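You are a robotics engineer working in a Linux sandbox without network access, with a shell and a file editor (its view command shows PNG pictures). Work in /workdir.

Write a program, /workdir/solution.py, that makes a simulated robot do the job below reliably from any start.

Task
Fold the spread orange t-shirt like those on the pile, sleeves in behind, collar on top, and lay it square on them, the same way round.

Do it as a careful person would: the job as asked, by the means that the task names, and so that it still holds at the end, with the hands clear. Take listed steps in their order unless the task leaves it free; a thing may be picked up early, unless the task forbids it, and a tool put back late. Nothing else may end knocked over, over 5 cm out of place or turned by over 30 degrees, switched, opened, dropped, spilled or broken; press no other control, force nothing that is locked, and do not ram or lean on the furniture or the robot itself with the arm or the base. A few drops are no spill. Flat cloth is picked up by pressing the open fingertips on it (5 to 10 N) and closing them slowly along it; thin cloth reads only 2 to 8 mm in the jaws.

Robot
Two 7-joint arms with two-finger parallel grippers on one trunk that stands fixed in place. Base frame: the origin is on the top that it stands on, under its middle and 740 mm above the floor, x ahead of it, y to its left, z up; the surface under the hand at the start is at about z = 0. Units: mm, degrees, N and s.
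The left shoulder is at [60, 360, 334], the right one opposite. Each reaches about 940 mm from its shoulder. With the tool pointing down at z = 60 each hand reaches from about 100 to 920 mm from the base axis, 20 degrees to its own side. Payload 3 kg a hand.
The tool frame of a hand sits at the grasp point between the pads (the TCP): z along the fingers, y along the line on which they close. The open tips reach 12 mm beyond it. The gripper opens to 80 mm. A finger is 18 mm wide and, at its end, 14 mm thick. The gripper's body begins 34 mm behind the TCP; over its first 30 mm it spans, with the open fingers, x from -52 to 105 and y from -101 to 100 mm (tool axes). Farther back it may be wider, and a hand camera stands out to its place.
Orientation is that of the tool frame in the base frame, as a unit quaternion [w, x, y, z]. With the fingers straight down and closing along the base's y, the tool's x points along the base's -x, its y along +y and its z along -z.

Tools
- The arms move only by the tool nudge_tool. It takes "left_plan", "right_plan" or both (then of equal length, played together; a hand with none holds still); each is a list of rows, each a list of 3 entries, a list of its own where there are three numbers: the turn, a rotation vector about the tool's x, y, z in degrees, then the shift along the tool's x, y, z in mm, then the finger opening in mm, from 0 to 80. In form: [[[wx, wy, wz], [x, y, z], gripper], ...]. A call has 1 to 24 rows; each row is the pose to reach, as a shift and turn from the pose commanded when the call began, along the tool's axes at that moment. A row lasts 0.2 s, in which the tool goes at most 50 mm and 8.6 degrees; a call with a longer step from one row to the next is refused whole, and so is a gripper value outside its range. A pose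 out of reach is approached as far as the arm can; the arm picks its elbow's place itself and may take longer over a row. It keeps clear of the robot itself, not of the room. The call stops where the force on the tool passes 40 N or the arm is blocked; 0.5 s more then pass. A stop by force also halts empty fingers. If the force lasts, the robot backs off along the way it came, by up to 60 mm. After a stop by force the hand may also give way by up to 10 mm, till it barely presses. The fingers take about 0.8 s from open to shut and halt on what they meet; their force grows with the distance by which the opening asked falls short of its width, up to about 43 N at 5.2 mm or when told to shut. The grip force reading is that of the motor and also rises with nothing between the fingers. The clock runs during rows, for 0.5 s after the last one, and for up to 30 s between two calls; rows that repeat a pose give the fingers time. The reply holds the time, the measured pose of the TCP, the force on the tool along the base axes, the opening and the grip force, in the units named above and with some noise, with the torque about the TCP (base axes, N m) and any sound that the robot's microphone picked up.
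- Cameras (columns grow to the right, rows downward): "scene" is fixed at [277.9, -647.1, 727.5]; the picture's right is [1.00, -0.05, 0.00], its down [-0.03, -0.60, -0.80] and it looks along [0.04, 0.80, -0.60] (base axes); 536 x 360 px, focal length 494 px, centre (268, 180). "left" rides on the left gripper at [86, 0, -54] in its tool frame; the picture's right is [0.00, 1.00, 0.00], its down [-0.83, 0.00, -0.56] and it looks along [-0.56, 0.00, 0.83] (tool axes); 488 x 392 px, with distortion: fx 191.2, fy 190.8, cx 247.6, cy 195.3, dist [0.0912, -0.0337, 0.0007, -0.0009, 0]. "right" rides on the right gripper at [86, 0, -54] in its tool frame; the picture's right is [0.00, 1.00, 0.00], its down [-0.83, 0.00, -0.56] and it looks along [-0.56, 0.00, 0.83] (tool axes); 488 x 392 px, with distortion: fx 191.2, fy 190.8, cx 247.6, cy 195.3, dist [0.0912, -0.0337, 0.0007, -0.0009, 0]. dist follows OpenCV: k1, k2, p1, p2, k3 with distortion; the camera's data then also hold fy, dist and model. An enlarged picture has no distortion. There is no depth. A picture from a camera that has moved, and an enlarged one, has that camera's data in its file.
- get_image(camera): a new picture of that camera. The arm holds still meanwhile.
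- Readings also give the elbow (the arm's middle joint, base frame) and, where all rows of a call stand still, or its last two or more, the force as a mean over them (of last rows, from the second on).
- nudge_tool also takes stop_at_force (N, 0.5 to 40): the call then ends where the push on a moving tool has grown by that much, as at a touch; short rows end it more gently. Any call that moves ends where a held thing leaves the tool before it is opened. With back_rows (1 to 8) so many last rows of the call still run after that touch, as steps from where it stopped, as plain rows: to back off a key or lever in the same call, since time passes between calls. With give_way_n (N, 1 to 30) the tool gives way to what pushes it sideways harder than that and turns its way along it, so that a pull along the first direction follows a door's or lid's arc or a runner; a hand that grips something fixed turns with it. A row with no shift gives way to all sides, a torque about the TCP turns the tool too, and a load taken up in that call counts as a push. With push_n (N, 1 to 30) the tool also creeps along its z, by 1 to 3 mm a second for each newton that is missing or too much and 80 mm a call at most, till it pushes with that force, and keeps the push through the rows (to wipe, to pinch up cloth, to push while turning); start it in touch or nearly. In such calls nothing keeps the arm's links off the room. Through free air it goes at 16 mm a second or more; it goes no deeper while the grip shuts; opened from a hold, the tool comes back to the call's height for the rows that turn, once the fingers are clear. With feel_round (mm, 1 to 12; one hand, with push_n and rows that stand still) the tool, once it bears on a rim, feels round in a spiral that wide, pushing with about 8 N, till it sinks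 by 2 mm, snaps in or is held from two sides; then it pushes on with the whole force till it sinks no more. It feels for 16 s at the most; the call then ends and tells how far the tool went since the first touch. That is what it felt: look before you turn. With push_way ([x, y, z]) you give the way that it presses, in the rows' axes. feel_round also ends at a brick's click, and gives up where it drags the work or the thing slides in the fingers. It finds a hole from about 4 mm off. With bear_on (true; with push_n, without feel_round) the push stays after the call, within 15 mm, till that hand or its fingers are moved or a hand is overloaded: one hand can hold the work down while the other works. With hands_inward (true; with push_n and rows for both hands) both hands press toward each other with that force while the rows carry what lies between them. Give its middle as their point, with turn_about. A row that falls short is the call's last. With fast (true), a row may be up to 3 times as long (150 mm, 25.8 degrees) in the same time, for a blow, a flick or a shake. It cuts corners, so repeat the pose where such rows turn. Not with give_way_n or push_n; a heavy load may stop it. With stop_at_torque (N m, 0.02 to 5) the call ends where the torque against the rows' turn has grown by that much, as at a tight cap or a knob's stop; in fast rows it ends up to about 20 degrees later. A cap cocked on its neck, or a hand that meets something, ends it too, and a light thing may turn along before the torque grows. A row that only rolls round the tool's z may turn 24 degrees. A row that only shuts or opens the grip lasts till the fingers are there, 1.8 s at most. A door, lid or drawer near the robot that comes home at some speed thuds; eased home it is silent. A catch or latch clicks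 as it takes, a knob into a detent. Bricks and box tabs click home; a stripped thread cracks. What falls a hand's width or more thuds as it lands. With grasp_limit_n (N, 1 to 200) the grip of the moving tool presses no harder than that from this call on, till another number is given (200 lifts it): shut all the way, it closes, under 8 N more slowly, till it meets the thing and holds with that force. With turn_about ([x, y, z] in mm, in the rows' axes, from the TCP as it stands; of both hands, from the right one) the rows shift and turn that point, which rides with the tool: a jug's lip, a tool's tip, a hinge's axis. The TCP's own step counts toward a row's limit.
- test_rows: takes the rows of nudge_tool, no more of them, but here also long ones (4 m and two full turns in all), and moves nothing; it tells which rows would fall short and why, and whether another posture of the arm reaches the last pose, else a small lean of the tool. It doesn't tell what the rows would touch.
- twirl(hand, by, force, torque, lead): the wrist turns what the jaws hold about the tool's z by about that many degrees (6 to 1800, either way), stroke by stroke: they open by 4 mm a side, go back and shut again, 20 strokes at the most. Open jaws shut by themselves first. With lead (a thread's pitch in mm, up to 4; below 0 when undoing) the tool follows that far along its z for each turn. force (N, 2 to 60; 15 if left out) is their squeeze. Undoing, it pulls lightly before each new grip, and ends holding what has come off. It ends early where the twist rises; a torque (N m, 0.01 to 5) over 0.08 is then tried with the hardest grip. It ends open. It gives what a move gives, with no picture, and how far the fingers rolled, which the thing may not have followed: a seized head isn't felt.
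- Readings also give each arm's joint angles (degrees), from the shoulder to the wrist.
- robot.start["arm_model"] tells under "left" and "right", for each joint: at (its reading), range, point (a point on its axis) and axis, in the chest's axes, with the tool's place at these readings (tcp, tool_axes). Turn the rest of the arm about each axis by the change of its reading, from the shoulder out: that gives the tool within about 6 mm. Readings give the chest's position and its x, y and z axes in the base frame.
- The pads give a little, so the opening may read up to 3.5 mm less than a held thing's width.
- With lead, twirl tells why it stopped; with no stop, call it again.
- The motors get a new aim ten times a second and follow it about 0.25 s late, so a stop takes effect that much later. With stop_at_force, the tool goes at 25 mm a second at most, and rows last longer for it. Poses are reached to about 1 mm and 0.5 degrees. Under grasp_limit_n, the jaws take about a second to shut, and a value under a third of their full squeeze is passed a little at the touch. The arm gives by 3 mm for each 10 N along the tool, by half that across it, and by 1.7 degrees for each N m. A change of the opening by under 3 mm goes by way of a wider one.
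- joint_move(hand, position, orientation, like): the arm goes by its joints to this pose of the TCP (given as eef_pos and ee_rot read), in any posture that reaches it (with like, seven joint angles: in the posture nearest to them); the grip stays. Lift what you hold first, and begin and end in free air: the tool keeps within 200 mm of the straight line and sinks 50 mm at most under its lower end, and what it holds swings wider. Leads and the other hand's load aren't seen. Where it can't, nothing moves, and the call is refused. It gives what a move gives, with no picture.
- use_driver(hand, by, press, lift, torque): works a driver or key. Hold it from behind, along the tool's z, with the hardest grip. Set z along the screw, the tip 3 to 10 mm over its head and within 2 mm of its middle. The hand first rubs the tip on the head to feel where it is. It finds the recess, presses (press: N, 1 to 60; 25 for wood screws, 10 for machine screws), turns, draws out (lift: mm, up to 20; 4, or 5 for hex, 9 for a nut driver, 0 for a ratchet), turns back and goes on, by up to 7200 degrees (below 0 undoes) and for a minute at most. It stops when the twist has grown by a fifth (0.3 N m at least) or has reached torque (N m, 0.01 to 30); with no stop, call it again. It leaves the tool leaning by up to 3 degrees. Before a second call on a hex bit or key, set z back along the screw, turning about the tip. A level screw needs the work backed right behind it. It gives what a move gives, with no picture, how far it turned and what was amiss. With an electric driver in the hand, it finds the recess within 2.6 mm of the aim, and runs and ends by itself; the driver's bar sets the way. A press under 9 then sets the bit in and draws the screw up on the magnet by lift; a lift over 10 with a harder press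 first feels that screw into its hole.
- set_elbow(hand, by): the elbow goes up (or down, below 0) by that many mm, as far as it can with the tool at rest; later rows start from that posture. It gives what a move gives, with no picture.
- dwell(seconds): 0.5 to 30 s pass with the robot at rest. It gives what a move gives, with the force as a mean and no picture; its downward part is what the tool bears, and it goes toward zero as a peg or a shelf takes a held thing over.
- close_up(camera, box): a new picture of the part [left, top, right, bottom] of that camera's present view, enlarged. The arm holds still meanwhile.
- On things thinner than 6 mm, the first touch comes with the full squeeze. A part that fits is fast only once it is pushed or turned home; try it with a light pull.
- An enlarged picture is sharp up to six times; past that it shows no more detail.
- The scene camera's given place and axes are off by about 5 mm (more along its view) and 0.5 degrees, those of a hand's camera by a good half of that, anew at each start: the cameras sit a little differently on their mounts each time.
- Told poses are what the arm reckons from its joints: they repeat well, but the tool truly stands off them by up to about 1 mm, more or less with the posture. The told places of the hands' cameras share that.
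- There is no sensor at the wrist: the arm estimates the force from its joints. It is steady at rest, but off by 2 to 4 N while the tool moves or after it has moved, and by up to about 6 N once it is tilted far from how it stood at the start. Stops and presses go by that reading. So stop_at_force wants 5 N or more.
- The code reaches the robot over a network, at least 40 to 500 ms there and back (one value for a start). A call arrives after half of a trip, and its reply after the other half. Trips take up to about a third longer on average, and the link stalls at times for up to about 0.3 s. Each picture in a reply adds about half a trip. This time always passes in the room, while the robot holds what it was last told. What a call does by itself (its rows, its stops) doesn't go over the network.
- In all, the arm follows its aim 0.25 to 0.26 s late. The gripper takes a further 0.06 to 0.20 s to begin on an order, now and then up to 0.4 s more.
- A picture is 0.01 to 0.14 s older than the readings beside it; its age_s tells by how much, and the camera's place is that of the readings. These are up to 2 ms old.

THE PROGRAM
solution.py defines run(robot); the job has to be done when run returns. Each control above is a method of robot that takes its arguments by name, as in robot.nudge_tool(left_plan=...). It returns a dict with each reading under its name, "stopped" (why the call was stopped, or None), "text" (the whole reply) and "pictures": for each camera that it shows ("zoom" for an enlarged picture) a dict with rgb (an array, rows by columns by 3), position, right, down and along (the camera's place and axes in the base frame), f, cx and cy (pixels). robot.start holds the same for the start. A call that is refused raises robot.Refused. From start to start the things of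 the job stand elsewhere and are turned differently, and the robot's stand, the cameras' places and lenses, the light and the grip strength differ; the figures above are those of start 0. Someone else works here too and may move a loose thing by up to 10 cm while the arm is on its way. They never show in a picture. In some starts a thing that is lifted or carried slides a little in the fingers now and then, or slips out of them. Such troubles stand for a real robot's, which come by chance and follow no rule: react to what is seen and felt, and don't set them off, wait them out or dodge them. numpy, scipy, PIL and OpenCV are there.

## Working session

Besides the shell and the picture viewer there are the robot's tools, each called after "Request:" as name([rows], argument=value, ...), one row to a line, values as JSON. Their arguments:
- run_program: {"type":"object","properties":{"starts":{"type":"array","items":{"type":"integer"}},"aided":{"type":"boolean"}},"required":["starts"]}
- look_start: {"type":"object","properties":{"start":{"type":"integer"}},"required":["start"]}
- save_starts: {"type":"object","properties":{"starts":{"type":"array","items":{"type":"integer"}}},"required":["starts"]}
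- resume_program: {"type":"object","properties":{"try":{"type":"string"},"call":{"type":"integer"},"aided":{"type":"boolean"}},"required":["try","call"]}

Start 0 reads:
t: 0.0
left_eef_pos: [591.8, 198.2, 307.9]
left_ee_rot: [0.0, 0.0, 1.0, 0.0]
left_contact_force: [0.0, 0.0, 0.0]
left_torque: [0.0, 0.0, 0.0]
left_width: 80.1
left_grasp_force: 0.1
left_joint angles: [12.7, 2.7, 4.2, 118.9, -0.3, 58.4, 17.1]
left_elbow: [154.0, 333.1, 646.0]
right_eef_pos: [497.7, -288.8, 256.4]
right_ee_rot: [0.0, 0.0, 1.0, 0.0]
right_contact_force: [0.0, 0.0, 0.0]
right_torque: [0.0, 0.0, 0.0]
right_width: 80.1
right_grasp_force: 0.1
right_joint angles: [4.9, -11.9, 4.3, 144.1, 1.2, 47.8, 8.4]
right_elbow: [75.0, -352.9, 660.0]
chest position: [0.2, 0.0, 333.9]
chest axes: [[1.0, 0.0, 0.0], [0.0, 1.0, 0.0], [0.0, 0.0, 1.0]]
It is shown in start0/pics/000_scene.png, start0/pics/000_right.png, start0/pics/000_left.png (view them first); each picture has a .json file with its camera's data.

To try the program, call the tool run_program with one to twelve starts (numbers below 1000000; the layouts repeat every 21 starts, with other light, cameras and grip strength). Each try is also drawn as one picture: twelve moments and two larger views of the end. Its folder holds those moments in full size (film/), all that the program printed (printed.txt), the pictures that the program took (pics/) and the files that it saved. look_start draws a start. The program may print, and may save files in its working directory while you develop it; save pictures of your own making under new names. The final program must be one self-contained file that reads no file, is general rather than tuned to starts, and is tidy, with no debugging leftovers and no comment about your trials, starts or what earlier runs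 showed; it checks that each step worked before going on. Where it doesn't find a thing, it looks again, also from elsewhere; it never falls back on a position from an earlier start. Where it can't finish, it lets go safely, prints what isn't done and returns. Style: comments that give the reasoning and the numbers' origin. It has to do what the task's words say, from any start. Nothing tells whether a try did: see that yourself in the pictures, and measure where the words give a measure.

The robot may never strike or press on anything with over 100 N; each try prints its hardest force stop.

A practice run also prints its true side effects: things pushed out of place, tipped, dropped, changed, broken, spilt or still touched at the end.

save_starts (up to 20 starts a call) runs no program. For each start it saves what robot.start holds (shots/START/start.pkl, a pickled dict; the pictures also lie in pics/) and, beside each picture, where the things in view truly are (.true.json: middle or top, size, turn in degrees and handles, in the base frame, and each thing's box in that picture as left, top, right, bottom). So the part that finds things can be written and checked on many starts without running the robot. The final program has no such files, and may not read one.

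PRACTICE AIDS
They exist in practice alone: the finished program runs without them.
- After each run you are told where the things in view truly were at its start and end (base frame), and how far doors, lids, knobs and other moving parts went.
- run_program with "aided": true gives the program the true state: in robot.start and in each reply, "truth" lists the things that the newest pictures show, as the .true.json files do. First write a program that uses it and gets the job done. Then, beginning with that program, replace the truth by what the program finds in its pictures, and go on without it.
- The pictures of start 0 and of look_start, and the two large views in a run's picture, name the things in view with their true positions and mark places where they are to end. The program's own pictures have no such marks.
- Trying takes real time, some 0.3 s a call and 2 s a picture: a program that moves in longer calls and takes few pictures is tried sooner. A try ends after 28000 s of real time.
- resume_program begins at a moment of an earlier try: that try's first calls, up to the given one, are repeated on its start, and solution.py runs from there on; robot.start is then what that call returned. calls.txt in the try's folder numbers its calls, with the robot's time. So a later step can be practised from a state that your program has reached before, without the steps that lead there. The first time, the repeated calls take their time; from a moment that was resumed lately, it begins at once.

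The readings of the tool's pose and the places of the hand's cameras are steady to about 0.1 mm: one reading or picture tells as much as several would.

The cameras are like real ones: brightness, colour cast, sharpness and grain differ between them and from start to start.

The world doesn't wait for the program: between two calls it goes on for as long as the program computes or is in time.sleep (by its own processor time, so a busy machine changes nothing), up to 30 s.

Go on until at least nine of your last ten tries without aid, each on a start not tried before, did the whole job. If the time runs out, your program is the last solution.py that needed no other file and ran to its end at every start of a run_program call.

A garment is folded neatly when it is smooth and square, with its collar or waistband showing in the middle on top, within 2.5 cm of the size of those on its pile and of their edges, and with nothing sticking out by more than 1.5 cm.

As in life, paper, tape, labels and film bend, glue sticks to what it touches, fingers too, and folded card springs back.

```bash
cd /workdir; ls -laR . | head -50; cat start0/pics/*.json; nproc; free -g; python3 -c "import numpy, scipy, cv2, PIL; print(numpy.__version__, scipy.__version__, cv2.__version__, PIL.__version__)"; python3 --version; pip list 2>/dev/null
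```

```text
.:
total 16
drwxr-xr-x  4 agent agent 4096 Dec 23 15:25 .
drwxr-xr-x 22 root  root  4096 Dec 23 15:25 ..
drwxr-xr-x  2 agent agent 4096 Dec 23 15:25 pics
drwxr-xr-x  3 agent agent 4096 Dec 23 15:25 start0

./pics:
total 8
drwxr-xr-x 2 agent agent 4096 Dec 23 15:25 .
drwxr-xr-x 4 agent agent 4096 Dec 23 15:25 ..

./start0:
total 12
drwxr-xr-x 3 agent agent 4096 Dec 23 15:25 .
drwxr-xr-x 4 agent agent 4096 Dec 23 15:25 ..
drwxr-xr-x 2 agent agent 4096 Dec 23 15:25 pics

./start0/pics:
total 808
drwxr-xr-x 2 agent agent   4096 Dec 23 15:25 .
drwxr-xr-x 3 agent agent   4096 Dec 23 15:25 ..
-rw-r--r-- 1 agent agent    270 Jan  1  1970 000_left.json
-rw-r--r-- 1 agent agent 293207 Jan  1  1970 000_left.png
-rw-r--r-- 1 agent agent    273 Jan  1  1970 000_right.json
-rw-r--r-- 1 agent agent 208363 Jan  1  1970 000_right.png
-rw-r--r-- 1 agent agent    195 Jan  1  1970 000_scene.json
-rw-r--r-- 1 agent agent 300929 Jan  1  1970 000_scene.png
{"position": [506.1, 198.4, 362.1], "right": [0.0011, 1.0, -0.0005], "down": [0.826, -0.0006, 0.5636], "along": [0.5636, -0.001, -0.826], "f": 191.2, "cx": 247.6, "cy": 195.3, "fy": 190.8, "dist": [0.0912, -0.0337, 0.0007, -0.0009, 0], "model": "radial", "age_s": 0.032}{"position": [411.1, -289.1, 308.0], "right": [0.0016, 1.0, -0.001], "down": [0.8264, -0.0009, 0.5631], "along": [0.5631, -0.0017, -0.8264], "f": 191.2, "cx": 247.6, "cy": 195.3, "fy": 190.8, "dist": [0.0912, -0.0337, 0.0007, -0.0009, 0], "model": "radial", "age_s": 0.024}{"position": [277.9, -647.1, 727.5], "right": [0.9987, -0.051, 0.0], "down": [-0.0309, -0.6036, -0.7967], "along": [0.0407, 0.7956, -0.6044], "f": 494.5, "cx": 268.0, "cy": 180.0, "age_s": 0.062}2
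               total        used        free      shared  buff/cache   available
Mem:               3           0           3           0           0           3
Swap:              0           0           0
2.3.5 1.16.1 4.12.0 12.3.0
Python 3.13.15
```

View /workdir/start0/pics/000_scene.png

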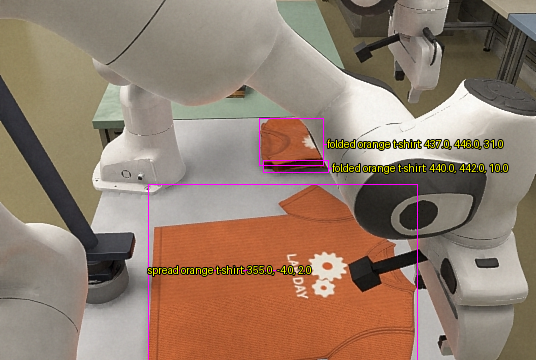

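View /workdir/start0/pics/000_left.png

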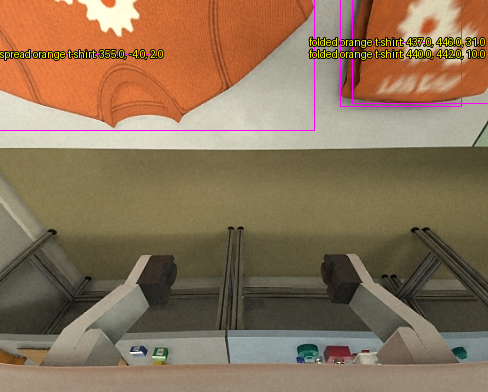

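View /workdir/start0/pics/000_right.png

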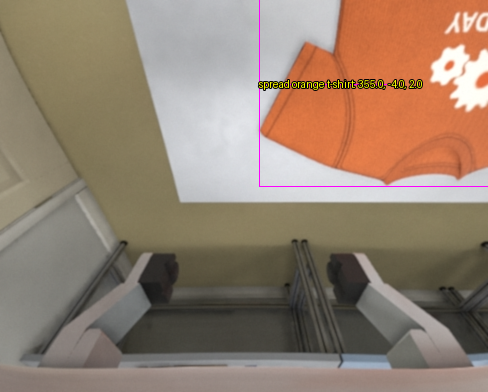

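Request:
save_starts(starts=[0,1,2,3,4,5,6,7,8,9,10,11,12,13,14,15,16,17,18,19])

```text
shots/0: start.pkl, pics/000_scene.true.json, pics/000_right.true.json, pics/000_left.true.json
shots/1: start.pkl, pics/000_scene.true.json, pics/000_right.true.json, pics/000_left.true.json
shots/2: start.pkl, pics/000_scene.true.json, pics/000_right.true.json, pics/000_left.true.json
shots/3: start.pkl, pics/000_scene.true.json, pics/000_right.true.json, pics/000_left.true.json
shots/4: start.pkl, pics/000_scene.true.json, pics/000_right.true.json, pics/000_left.true.json
shots/5: start.pkl, pics/000_scene.true.json, pics/000_right.true.json, pics/000_left.true.json
shots/6: start.pkl, pics/000_scene.true.json, pics/000_right.true.json, pics/000_left.true.json
shots/7: start.pkl, pics/000_scene.true.json, pics/000_right.true.json, pics/000_left.true.json
shots/8: start.pkl, pics/000_scene.true.json, pics/000_right.true.json, pics/000_left.true.json
shots/9: start.pkl, pics/000_scene.true.json, pics/000_right.true.json, pics/000_left.true.json
shots/10: start.pkl, pics/000_scene.true.json, pics/000_right.true.json, pics/000_left.true.json
shots/11: start.pkl, pics/000_scene.true.json, pics/000_right.true.json, pics/000_left.true.json
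shots/12: start.pkl, pics/000_scene.true.json, pics/000_right.true.json, pics/000_left.true.json
shots/13: start.pkl, pics/000_scene.true.json, pics/000_right.true.json, pics/000_left.true.json
shots/14: start.pkl, pics/000_scene.true.json, pics/000_right.true.json, pics/000_left.true.json
shots/15: start.pkl, pics/000_scene.true.json, pics/000_right.true.json, pics/000_left.true.json
shots/16: start.pkl, pics/000_scene.true.json, pics/000_right.true.json, pics/000_left.true.json
shots/17: start.pkl, pics/000_scene.true.json, pics/000_right.true.json, pics/000_left.true.json
shots/18: start.pkl, pics/000_scene.true.json, pics/000_right.true.json, pics/000_left.true.json
shots/19: start.pkl, pics/000_scene.true.json, pics/000_right.true.json, pics/000_left.true.json
```

Request:
look_start(start=1)

```text
t: 0.0
left_eef_pos: [489.8, 195.6, 289.5]
left_ee_rot: [0.0, 0.0, 1.0, 0.0]
left_contact_force: [0.0, 0.0, 0.0]
left_torque: [0.0, 0.0, 0.0]
left_width: 80.0
left_grasp_force: 0.0
left_joint angles: [-6.1, -13.4, 26.4, 138.7, 7.3, 53.6, 15.3]
left_elbow: [62.9, 323.1, 659.1]
right_eef_pos: [497.2, -268.2, 299.2]
right_ee_rot: [0.0, 0.0, 1.0, 0.0]
right_contact_force: [0.0, 0.0, 0.0]
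right_torque: [0.0, 0.0, 0.0]
right_width: 80.0
right_grasp_force: 0.1
right_joint angles: [5.3, -15.1, 6.4, 140.3, 2.0, 54.8, 10.2]
right_elbow: [56.0, -351.0, 660.0]
chest position: [0.2, 0.1, 334.3]
chest axes: [[1.0, 0.0, 0.0], [0.0, 1.0, 0.0], [0.0, 0.0, 1.0]]
pictures: runs/002_start1/pics/000_scene.png, runs/002_start1/pics/000_right.png, runs/002_start1/pics/000_left.png
```

```bash
cd /workdir; ls -R shots/0 runs; cat shots/0/pics/*.true.json; python3 - <<'E'
import pickle
d=pickle.load(open('shots/0/start.pkl','rb'))
for k,v in d.items():
    if k=='pictures':
        for c,p in v.items():
            print(c,{a:(b if a!='rgb' else b.shape) for a,b in p.items()})
    else: print(k,v)
E
```

```text
runs:
002_start1

runs/002_start1:
pics

runs/002_start1/pics:
000_left.json
000_left.png
000_right.json
000_right.png
000_scene.json
000_scene.png

shots/0:
pics
start.pkl

shots/0/pics:
000_left.json
000_left.png
000_left.true.json
000_right.json
000_right.png
000_right.true.json
000_scene.json
000_scene.png
000_scene.true.json
{"time_s": 0.0, "things": [{"name": "spread orange t-shirt", "centre": [355.0, -4.0, 2.0], "corners": [[456.0, 281.0, 3.0], [80.0, 153.0, 2.0], [113.0, -210.0, 3.0], [507.0, -266.0, 3.0]], "top_z": 8.0, "own_corners": [[80.0, 153.0, 2.0], [113.0, -210.0, 3.0], [507.0, -266.0, 3.0], [456.0, 281.0, 3.0]], "lies_open": 1.0, "neck": [578.0, 17.0, 2.0], "box": [-18, -18, 314, 130]}, {"name": "folded orange t-shirt", "centre": [437.0, 446.0, 31.0], "size": [215.0, 244.0, 21.0], "yaw": 91.0, "tilt": 0, "foot_top_z": [21.0, 41.0], "box": [352, -18, 511, 103]}, {"name": "folded orange t-shirt", "centre": [440.0, 442.0, 10.0], "size": [215.0, 244.0, 21.0], "yaw": 89.0, "tilt": 0, "foot_top_z": [-2.0, 22.0], "box": [340, -18, 461, 106]}]}{"time_s": 0.0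, "things": [{"name": "spread orange t-shirt", "centre": [355.0, -4.0, 2.0], "corners": [[456.0, 281.0, 3.0], [80.0, 153.0, 2.0], [113.0, -210.0, 3.0], [507.0, -266.0, 3.0]], "top_z": 8.0, "own_corners": [[80.0, 153.0, 2.0], [113.0, -210.0, 3.0], [507.0, -266.0, 3.0], [456.0, 281.0, 3.0]], "lies_open": 1.0, "neck": [578.0, 17.0, 2.0], "box": [259, -18, 513, 186]}, {"name": "folded orange t-shirt", "centre": [437.0, 446.0, 31.0], "size": [215.0, 244.0, 21.0], "yaw": 91.0, "tilt": 0, "foot_top_z": [21.0, 41.0]}, {"name": "folded orange t-shirt", "centre": [440.0, 442.0, 10.0], "size": [215.0, 244.0, 21.0], "yaw": 89.0, "tilt": 0, "foot_top_z": [-2.0, 22.0]}]}{"time_s": 0.0, "things": [{"name": "spread orange t-shirt", "centre": [355.0, -4.0, 2.0], "corners": [[456.0, 281.0, 3.0], [80.0, 153.0, 2.0], [113.0, -210.0, 3.0], [507.0, -266.0, 3.0]], "top_z": 8.0, "own_corners": [[80.0, 153.0, 2.0], [113.0, -210.0, 3.0], [507.0, -266.0, 3.0], [456.0, 281.0, 3.0]], "lies_open": 1.0, "neck": [578.0, 17.0, 2.0], "box": [148, 184, 417, 360]}, {"name": "folded orange t-shirt", "centre": [437.0, 446.0, 31.0], "size": [215.0, 244.0, 21.0], "yaw": 91.0, "tilt": 0, "foot_top_z": [21.0, 41.0], "box": [259, 118, 323, 165]}, {"name": "folded orange t-shirt", "centre": [440.0, 442.0, 10.0], "size": [215.0, 244.0, 21.0], "yaw": 89.0, "tilt": 0, "foot_top_z": [-2.0, 22.0], "box": [263, 160, 328, 172]}]}stopped None
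text t: 0.0
left_eef_pos: [591.8, 198.2, 307.9]
left_ee_rot: [0.0, 0.0, 1.0, 0.0]
left_contact_force: [0.0, 0.0, 0.0]
left_torque: [0.0, 0.0, 0.0]
left_width: 80.1
left_grasp_force: 0.1
left_joint angles: [12.7, 2.7, 4.2, 118.9, -0.3, 58.4, 17.1]
left_elbow: [154.0, 333.1, 646.0]
right_eef_pos: [497.7, -288.8, 256.4]
right_ee_rot: [0.0, 0.0, 1.0, 0.0]
right_contact_force: [0.0, 0.0, 0.0]
right_torque: [0.0, 0.0, 0.0]
right_width: 80.1
right_grasp_force: 0.1
right_joint angles: [4.9, -11.9, 4.3, 144.1, 1.2, 47.8, 8.4]
right_elbow: [75.0, -352.9, 660.0]
chest position: [0.2, 0.0, 333.9]
chest axes: [[1.0, 0.0, 0.0], [0.0, 1.0, 0.0], [0.0, 0.0, 1.0]]
t 0.0
left_eef_pos [591.8, 198.2, 307.9]
left_ee_rot [0.0, 0.0, 1.0, 0.0]
left_contact_force [0.0, 0.0, 0.0]
left_torque [0.0, 0.0, 0.0]
left_width 80.1
left_grasp_force 0.1
left_joint angles [12.7, 2.7, 4.2, 118.9, -0.3, 58.4, 17.1]
left_elbow [154.0, 333.1, 646.0]
right_eef_pos [497.7, -288.8, 256.4]
right_ee_rot [0.0, 0.0, 1.0, 0.0]
right_contact_force [0.0, 0.0, 0.0]
right_torque [0.0, 0.0, 0.0]
right_width 80.1
right_grasp_force 0.1
right_joint angles [4.9, -11.9, 4.3, 144.1, 1.2, 47.8, 8.4]
right_elbow [75.0, -352.9, 660.0]
chest position [0.2, 0.0, 333.9]
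chest axes [[1.0, 0.0, 0.0], [0.0, 1.0, 0.0], [0.0, 0.0, 1.0]]
scene {'position': array([ 277.9, -647.1,  727.5]), 'right': array([ 0.9987, -0.051 ,  0.    ]), 'down': array([-0.0309, -0.6036, -0.7967]), 'along': array([ 0.0407,  0.7956, -0.6044]), 'f': 494.5, 'cx': 268.0, 'cy': 180.0, 'age_s': 0.062, 'rgb': (360, 536, 3)}
right {'position': array([ 411.1, -289.1,  308. ]), 'right': array([ 0.0016,  1.    , -0.001 ]), 'down': array([ 0.8264, -0.0009,  0.5631]), 'along': array([ 0.5631, -0.0017, -0.8264]), 'f': 191.2, 'cx': 247.6, 'cy': 195.3, 'fy': 190.8, 'dist': array([ 0.0912, -0.0337,  0.0007, -0.0009,  0.    ]), 'model': 'radial', 'age_s': 0.024, 'rgb': (392, 488, 3)}
left {'position': array([506.1, 198.4, 362.1]), 'right': array([ 1.1e-03,  1.0e+00, -5.0e-04]), 'down': array([ 8.260e-01, -6.000e-04,  5.636e-01]), 'along': array([ 0.5636, -0.001 , -0.826 ]), 'f': 191.2, 'cx': 247.6, 'cy': 195.3, 'fy': 190.8, 'dist': array([ 0.0912, -0.0337,  0.0007, -0.0009,  0.    ]), 'model': 'radial', 'age_s': 0.032, 'rgb': (392, 488, 3)}
arm_model {'left': {'at': [12.74, 2.75, 4.25, 118.85, -0.27, 58.38, 17.1], 'range': [[-164.0, 164.0], [-99.0, 99.0], [-164.0, 164.0], [6.0, 174.0], [-164.0, 164.0], [-33.0, 179.0], [-209.0, 119.0]], 'point': [[60.0, 360.0, 0.0], [60.0, 360.0, 0.0], [74.8, 356.7, 315.7], [153.6, 332.6, 311.7], [507.6, 224.0, 180.9], [507.6, 224.0, 180.9], [591.8, 198.1, 73.9]], 'axis': [[0.0, 0.0, -1.0], [0.2205, 0.9754, 0.0], [-0.0467, 0.0106, -0.9989], [0.292, 0.9564, -0.0035], [-0.8142, 0.2505, 0.5238], [0.2944, 0.9557, 0.0004], [-0.0007, -0.0002, 1.0]], 'slides': [False, False, False, False, False, False, False], 'tcp': [591.9, 198.1, -26.1], 'tool_axes': [[-1.0, 0.0003, -0.0007], [0.0003, 1.0, 0.0002], [0.0007, 0.0002, -1.0]]}, 'right': {'at': [4.92, -11.93,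 4.32, 144.09, 1.2, 47.81, 8.39], 'range': [[-164.0, 164.0], [-99.0, 99.0], [-164.0, 164.0], [6.0, 174.0], [-164.0, 164.0], [-33.0, 179.0], [-209.0, 119.0]], 'point': [[60.0, -360.0, 0.0], [60.0, -360.0, 0.0], [-5.1, -365.6, 309.2], [74.6, -352.5, 326.2], [410.6, -301.5, 129.5], [410.6, -301.5, 129.5], [497.7, -288.7, 22.5]], 'axis': [[0.0, 0.0, 1.0], [-0.0858, 0.9963, 0.0], [-0.206, -0.0177, 0.9784], [-0.159, 0.9872, -0.0156], [0.7332, 0.1075, -0.6715], [-0.1452, 0.9894, -0.0001], [0.0002, -0.0001, -1.0]], 'slides': [False, False, False, False, False, False, False], 'tcp': [497.7, -288.7, -77.5], 'tool_axes': [[-1.0, 0.0007, -0.0001], [0.0007, 1.0, -0.0001], [0.0002, -0.0001, -1.0]]}}
```

Request:
save_starts(starts=[20])

```text
shots/20: start.pkl, pics/000_scene.true.json, pics/000_right.true.json, pics/000_left.true.json
```

```bash
cd /workdir; mkdir -p dev; python3 - <<'E'
import pickle,json,numpy as np,cv2
ims=[]
for s in range(21):
    d=pickle.load(open(f'shots/{s}/start.pkl','rb'))
    th={}
    for c in ['scene','left','right']:
        for t in json.load(open(f'shots/{s}/pics/000_{c}.true.json'))['things']:
            th[(t['name'],tuple(t['centre']))]=t
    print('---',s,d['left_eef_pos'],d['right_eef_pos'],d['scene'] if 'scene' in d else d['pictures']['scene']['position'], d['chest position'])
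    for t in th.values():
        t.pop('box',None)
        if 'own_corners' in t:
            c=np.array(t['own_corners'])
            print(t['name'],t['centre'],t['own_corners'],t['neck'],'hem',np.linalg.norm(c[0]-c[1]).round(),'sl',np.linalg.norm(c[2]-c[3]).round(),'L',np.linalg.norm(np.array(t['neck'])-(c[0]+c[1])/2).round())
        else: print(t)
    im=d['pictures']['scene']['rgb'][:,:,::-1].copy()
    cv2.putText(im,str(s),(5,25),0,1,(0,255,0),2)
    ims.append(im)
for k in range(2):
    a=ims[k*12:k*12+12]
    while len(a)<12:a.append(np.zeros_like(ims[0]))
    cv2.imwrite(f'dev/scenes{k}.png',np.vstack([np.hstack(a[i*3:i*3+3]) for i in range(4)]))
E
```

```text
--- 0 [591.8, 198.2, 307.9] [497.7, -288.8, 256.4] [ 277.9 -647.1  727.5] [0.2, 0.0, 333.9]
spread orange t-shirt [355.0, -4.0, 2.0] [[80.0, 153.0, 2.0], [113.0, -210.0, 3.0], [507.0, -266.0, 3.0], [456.0, 281.0, 3.0]] [578.0, 17.0, 2.0] hem 364.0 sl 549.0 L 484.0
{'name': 'folded orange t-shirt', 'centre': [437.0, 446.0, 31.0], 'size': [215.0, 244.0, 21.0], 'yaw': 91.0, 'tilt': 0, 'foot_top_z': [21.0, 41.0]}
{'name': 'folded orange t-shirt', 'centre': [440.0, 442.0, 10.0], 'size': [215.0, 244.0, 21.0], 'yaw': 89.0, 'tilt': 0, 'foot_top_z': [-2.0, 22.0]}
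--- 1 [489.8, 195.6, 289.5] [497.2, -268.2, 299.2] [ 759.9 -216.5  774.3] [0.2, 0.1, 334.3]
spread orange t-shirt [309.0, -90.0, 2.0] [[81.0, 130.0, 2.0], [24.0, -230.0, 3.0], [391.0, -381.0, 3.0], [477.0, 161.0, 3.0]] [530.0, -125.0, 2.0] hem 364.0 sl 549.0 L 483.0
{'name': 'folded orange t-shirt', 'centre': [437.0, 446.0, 31.0], 'size': [215.0, 244.0, 21.0], 'yaw': 91.0, 'tilt': 0, 'foot_top_z': [21.0, 41.0]}
{'name': 'folded orange t-shirt', 'centre': [440.0, 442.0, 10.0], 'size': [215.0, 244.0, 21.0], 'yaw': 89.0, 'tilt': 0, 'foot_top_z': [-2.0, 22.0]}
--- 2 [613.4, 129.4, 310.9] [559.0, -335.6, 338.1] [ 973.7 -328.8  664.1] [-0.1, 0.0, 334.0]
spread orange t-shirt [322.0, -18.0, 2.0] [[46.0, 138.0, 2.0], [81.0, -225.0, 3.0], [475.0, -279.0, 3.0], [421.0, 267.0, 3.0]] [545.0, 4.0, 2.0] hem 365.0 sl 549.0 L 484.0
--- 3 [672.6, 151.6, 317.1] [565.5, -355.0, 338.0] [1066.8 -369.6  616.4] [-0.1, 0.1, 334.0]
spread orange t-shirt [376.0, -28.0, 2.0] [[99.0, 126.0, 2.0], [137.0, -237.0, 3.0], [531.0, -288.0, 3.0], [473.0, 258.0, 3.0]] [599.0, -5.0, 2.0] hem 365.0 sl 549.0 L 484.0
--- 4 [640.6, 201.1, 250.4] [525.4, -360.3, 331.9] [ 171.3 -737.   670. ] [-0.2, -0.1, 334.0]
spread orange t-shirt [319.0, -55.0, 2.0] [[50.0, 112.0, 2.0], [70.0, -252.0, 3.0], [461.0, -322.0, 3.0], [430.0, 226.0, 3.0]] [543.0, -43.0, 2.0] hem 365.0 sl 549.0 L 484.0
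{'name': 'folded orange t-shirt', 'centre': [437.0, 446.0, 31.0], 'size': [215.0, 244.0, 21.0], 'yaw': 91.0, 'tilt': 0, 'foot_top_z': [21.0, 41.0]}
{'name': 'folded orange t-shirt', 'centre': [440.0, 442.0, 10.0], 'size': [215.0, 244.0, 21.0], 'yaw': 89.0, 'tilt': 0, 'foot_top_z': [-2.0, 22.0]}
--- 5 [550.0, 138.3, 290.7] [490.2, -303.8, 242.2] [852.6  56.9 737. ] [0.0, 0.0, 334.1]
spread orange t-shirt [366.0, -11.0, 2.0] [[80.0, 128.0, 2.0], [139.0, -232.0, 3.0], [535.0, -261.0, 3.0], [447.0, 281.0, 3.0]] [587.0, 25.0, 2.0] hem 365.0 sl 549.0 L 484.0
{'name': 'folded orange t-shirt', 'centre': [437.0, 446.0, 31.0], 'size': [215.0, 244.0, 21.0], 'yaw': 91.0, 'tilt': 0, 'foot_top_z': [21.0, 41.0]}
{'name': 'folded orange t-shirt', 'centre': [440.0, 442.0, 10.0], 'size': [215.0, 244.0, 21.0], 'yaw': 89.0, 'tilt': 0, 'foot_top_z': [-2.0, 22.0]}
--- 6 [555.7, 208.7, 334.0] [608.1, -346.4, 331.6] [ 864.  -150.1  856.1] [-0.2, -0.0, 333.8]
spread orange t-shirt [311.0, -55.0, 2.0] [[57.0, 135.0, 2.0], [46.0, -229.0, 3.0], [429.0, -334.0, 3.0], [446.0, 215.0, 3.0]] [535.0, -62.0, 2.0] hem 364.0 sl 549.0 L 484.0
{'name': 'folded orange t-shirt', 'centre': [437.0, 446.0, 31.0], 'size': [215.0, 244.0, 21.0], 'yaw': 91.0, 'tilt': 0, 'foot_top_z': [21.0, 41.0]}
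{'name': 'folded orange t-shirt', 'centre': [440.0, 442.0, 10.0], 'size': [215.0, 244.0, 21.0], 'yaw': 89.0, 'tilt': 0, 'foot_top_z': [-2.0, 22.0]}
--- 7 [569.4, 177.0, 336.4] [586.0, -325.8, 334.2] [875.9 -35.5 811.6] [-0.1, 0.1, 334.0]
spread orange t-shirt [366.0, -12.0, 2.0] [[98.0, 158.0, 2.0], [115.0, -206.0, 3.0], [506.0, -280.0, 3.0], [480.0, 268.0, 3.0]] [590.0, -1.0, 2.0] hem 364.0 sl 549.0 L 484.0
{'name': 'folded orange t-shirt', 'centre': [437.0, 446.0, 31.0], 'size': [215.0, 244.0, 21.0], 'yaw': 91.0, 'tilt': 0, 'foot_top_z': [21.0, 41.0]}
{'name': 'folded orange t-shirt', 'centre': [440.0, 442.0, 10.0], 'size': [215.0, 244.0, 21.0], 'yaw': 89.0, 'tilt': 0, 'foot_top_z': [-2.0, 22.0]}
--- 8 [473.6, 199.4, 330.4] [486.4, -309.1, 248.4] [101.2 575.  623. ] [0.0, -0.0, 334.0]
spread orange t-shirt [307.0, -22.0, 2.0] [[49.0, 162.0, 2.0], [46.0, -203.0, 3.0], [432.0, -297.0, 3.0], [436.0, 251.0, 3.0]] [531.0, -24.0, 2.0] hem 365.0 sl 548.0 L 484.0
{'name': 'folded orange t-shirt', 'centre': [437.0, 446.0, 31.0], 'size': [215.0, 244.0, 21.0], 'yaw': 91.0, 'tilt': 0, 'foot_top_z': [21.0, 41.0]}
{'name': 'folded orange t-shirt', 'centre': [440.0, 442.0, 10.0], 'size': [215.0, 244.0, 21.0], 'yaw': 89.0, 'tilt': 0, 'foot_top_z': [-2.0, 22.0]}
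--- 9 [594.7, 155.7, 315.9] [575.6, -343.1, 251.8] [175.6 561.2 650.7] [0.2, -0.0, 334.0]
spread orange t-shirt [302.0, -63.0, 2.0] [[60.0, 143.0, 2.0], [27.0, -220.0, 3.0], [403.0, -348.0, 3.0], [454.0, 199.0, 3.0]] [525.0, -84.0, 2.0] hem 364.0 sl 549.0 L 484.0
{'name': 'folded orange t-shirt', 'centre': [437.0, 446.0, 31.0], 'size': [215.0, 244.0, 21.0], 'yaw': 91.0, 'tilt': 0, 'foot_top_z': [21.0, 41.0]}
{'name': 'folded orange t-shirt', 'centre': [440.0, 442.0, 10.0], 'size': [215.0, 244.0, 21.0], 'yaw': 89.0, 'tilt': 0, 'foot_top_z': [-2.0, 22.0]}
--- 10 [646.7, 181.7, 256.9] [465.8, -257.8, 295.1] [ 896.9 -248.9  753.2] [-0.0, 0.0, 333.9]
spread orange t-shirt [343.0, -13.0, 2.0] [[75.0, 157.0, 2.0], [93.0, -207.0, 3.0], [483.0, -280.0, 3.0], [456.0, 268.0, 3.0]] [567.0, -2.0, 2.0] hem 364.0 sl 549.0 L 484.0
{'name': 'folded orange t-shirt', 'centre': [437.0, 446.0, 31.0], 'size': [215.0, 244.0, 21.0], 'yaw': 91.0, 'tilt': 0, 'foot_top_z': [21.0, 41.0]}
{'name': 'folded orange t-shirt', 'centre': [440.0, 442.0, 10.0], 'size': [215.0, 244.0, 21.0], 'yaw': 89.0, 'tilt': 0, 'foot_top_z': [-2.0, 22.0]}
--- 11 [639.4, 246.6, 311.3] [486.7, -257.7, 289.5] [886.4  63.1 835.4] [0.1, 0.0, 333.9]
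spread orange t-shirt [295.0, -31.0, 2.0] [[40.0, 157.0, 2.0], [31.0, -207.0, 3.0], [415.0, -309.0, 3.0], [428.0, 240.0, 3.0]] [519.0, -37.0, 2.0] hem 364.0 sl 549.0 L 484.0
{'name': 'folded orange t-shirt', 'centre': [437.0, 446.0, 31.0], 'size': [215.0, 244.0, 21.0], 'yaw': 91.0, 'tilt': 0, 'foot_top_z': [21.0, 41.0]}
{'name': 'folded orange t-shirt', 'centre': [440.0, 442.0, 10.0], 'size': [215.0, 244.0, 21.0], 'yaw': 89.0, 'tilt': 0, 'foot_top_z': [-2.0, 22.0]}
--- 12 [660.4, 160.1, 274.3] [619.3, -265.0, 256.2] [258.3 598.  651.5] [0.1, 0.0, 334.0]
spread orange t-shirt [354.0, 7.0, 2.0] [[77.0, 162.0, 2.0], [114.0, -201.0, 3.0], [508.0, -253.0, 3.0], [452.0, 293.0, 3.0]] [577.0, 30.0, 2.0] hem 365.0 sl 549.0 L 484.0
{'name': 'folded orange t-shirt', 'centre': [437.0, 446.0, 31.0], 'size': [215.0, 244.0, 21.0], 'yaw': 91.0, 'tilt': 0, 'foot_top_z': [21.0, 41.0]}
{'name': 'folded orange t-shirt', 'centre': [440.0, 442.0, 10.0], 'size': [215.0, 244.0, 21.0], 'yaw': 89.0, 'tilt': 0, 'foot_top_z': [-2.0, 22.0]}
--- 13 [661.4, 142.3, 334.1] [532.6, -233.1, 253.4] [1036.1 -184.1  648. ] [0.1, 0.0, 333.9]
spread orange t-shirt [327.0, 1.0, 2.0] [[39.0, 135.0, 2.0], [103.0, -224.0, 3.0], [499.0, -248.0, 3.0], [404.0, 293.0, 3.0]] [548.0, 39.0, 2.0] hem 365.0 sl 549.0 L 484.0
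--- 14 [564.8, 126.3, 290.3] [559.2, -293.9, 321.2] [ 806.3 -233.2  788.6] [0.0, -0.1, 333.9]
spread orange t-shirt [308.0, -31.0, 2.0] [[52.0, 156.0, 2.0], [45.0, -208.0, 3.0], [429.0, -308.0, 3.0], [440.0, 241.0, 3.0]] [532.0, -35.0, 2.0] hem 364.0 sl 549.0 L 484.0
{'name': 'folded orange t-shirt', 'centre': [437.0, 446.0, 31.0], 'size': [215.0, 244.0, 21.0], 'yaw': 91.0, 'tilt': 0, 'foot_top_z': [21.0, 41.0]}
{'name': 'folded orange t-shirt', 'centre': [440.0, 442.0, 10.0], 'size': [215.0, 244.0, 21.0], 'yaw': 89.0, 'tilt': 0, 'foot_top_z': [-2.0, 22.0]}
--- 15 [627.7, 233.4, 301.2] [489.2, -218.9, 269.1] [1016.3 -238.9  599.8] [-0.1, -0.3, 334.0]
spread orange t-shirt [304.0, -60.0, 2.0] [[38.0, 113.0, 2.0], [51.0, -251.0, 3.0], [441.0, -329.0, 3.0], [421.0, 219.0, 3.0]] [528.0, -51.0, 2.0] hem 364.0 sl 548.0 L 484.0
{'name': 'folded orange t-shirt', 'centre': [437.0, 446.0, 31.0], 'size': [215.0, 244.0, 21.0], 'yaw': 91.0, 'tilt': 0, 'foot_top_z': [21.0, 41.0]}
{'name': 'folded orange t-shirt', 'centre': [440.0, 442.0, 10.0], 'size': [215.0, 244.0, 21.0], 'yaw': 89.0, 'tilt': 0, 'foot_top_z': [-2.0, 22.0]}
--- 16 [546.5, 206.3, 264.0] [498.5, -254.4, 252.7] [946.6 -89.2 639. ] [-0.0, -0.1, 333.9]
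spread orange t-shirt [375.0, -5.0, 2.0] [[94.0, 142.0, 2.0], [141.0, -219.0, 3.0], [536.0, -260.0, 3.0], [465.0, 284.0, 3.0]] [597.0, 24.0, 2.0] hem 364.0 sl 549.0 L 484.0
{'name': 'folded orange t-shirt', 'centre': [437.0, 446.0, 31.0], 'size': [215.0, 244.0, 21.0], 'yaw': 91.0, 'tilt': 0, 'foot_top_z': [21.0, 41.0]}
{'name': 'folded orange t-shirt', 'centre': [440.0, 442.0, 10.0], 'size': [215.0, 244.0, 21.0], 'yaw': 89.0, 'tilt': 0, 'foot_top_z': [-2.0, 22.0]}
--- 17 [597.2, 220.5, 256.0] [528.7, -335.8, 323.0] [321.7 658.4 594.4] [0.1, 0.0, 334.0]
spread orange t-shirt [340.0, -64.0, 2.0] [[94.0, 137.0, 2.0], [68.0, -227.0, 3.0], [447.0, -346.0, 3.0], [486.0, 201.0, 3.0]] [563.0, -80.0, 2.0] hem 365.0 sl 548.0 L 483.0
{'name': 'folded orange t-shirt', 'centre': [437.0, 446.0, 31.0], 'size': [215.0, 244.0, 21.0], 'yaw': 91.0, 'tilt': 0, 'foot_top_z': [21.0, 41.0]}
{'name': 'folded orange t-shirt', 'centre': [440.0, 442.0, 10.0], 'size': [215.0, 244.0, 21.0], 'yaw': 89.0, 'tilt': 0, 'foot_top_z': [-2.0, 22.0]}
--- 18 [567.7, 208.0, 280.0] [437.3, -269.9, 328.9] [1193.5 -121.7  926. ] [0.0, -0.0, 334.0]
spread orange t-shirt [361.0, -11.0, 2.0] [[88.0, 150.0, 2.0], [116.0, -213.0, 3.0], [509.0, -275.0, 3.0], [466.0, 272.0, 2.0]] [584.0, 6.0, 2.0] hem 364.0 sl 549.0 L 483.0
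{'name': 'folded orange t-shirt', 'centre': [437.0, 446.0, 31.0], 'size': [215.0, 244.0, 21.0], 'yaw': 91.0, 'tilt': 0, 'foot_top_z': [21.0, 41.0]}
{'name': 'folded orange t-shirt', 'centre': [440.0, 442.0, 10.0], 'size': [215.0, 244.0, 21.0], 'yaw': 89.0, 'tilt': 0, 'foot_top_z': [-2.0, 22.0]}
--- 19 [538.2, 190.3, 269.5] [518.3, -283.3, 322.9] [984.3   6.2 596. ] [0.1, 0.2, 333.8]
spread orange t-shirt [320.0, -53.0, 2.0] [[87.0, 162.0, 2.0], [38.0, -200.0, 3.0], [409.0, -342.0, 2.0], [482.0, 202.0, 2.0]] [542.0, -83.0, 2.0] hem 365.0 sl 549.0 L 484.0
{'name': 'folded orange t-shirt', 'centre': [437.0, 446.0, 31.0], 'size': [215.0, 244.0, 21.0], 'yaw': 91.0, 'tilt': 0, 'foot_top_z': [21.0, 41.0]}
{'name': 'folded orange t-shirt', 'centre': [440.0, 442.0, 10.0], 'size': [215.0, 244.0, 21.0], 'yaw': 89.0, 'tilt': 0, 'foot_top_z': [-2.0, 22.0]}
--- 20 [630.5, 242.7, 290.0] [474.7, -234.6, 295.4] [ 903.3 -235.2  749.2] [-0.1, -0.2, 333.9]
spread orange t-shirt [309.0, -82.0, 2.0] [[78.0, 136.0, 2.0], [26.0, -225.0, 3.0], [395.0, -372.0, 2.0], [474.0, 171.0, 3.0]] [531.0, -115.0, 2.0] hem 365.0 sl 549.0 L 484.0
{'name': 'folded orange t-shirt', 'centre': [437.0, 446.0, 31.0], 'size': [215.0, 244.0, 21.0], 'yaw': 91.0, 'tilt': 0, 'foot_top_z': [21.0, 41.0]}
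{'name': 'folded orange t-shirt', 'centre': [440.0, 442.0, 10.0], 'size': [215.0, 244.0, 21.0], 'yaw': 89.0, 'tilt': 0, 'foot_top_z': [-2.0, 22.0]}
```

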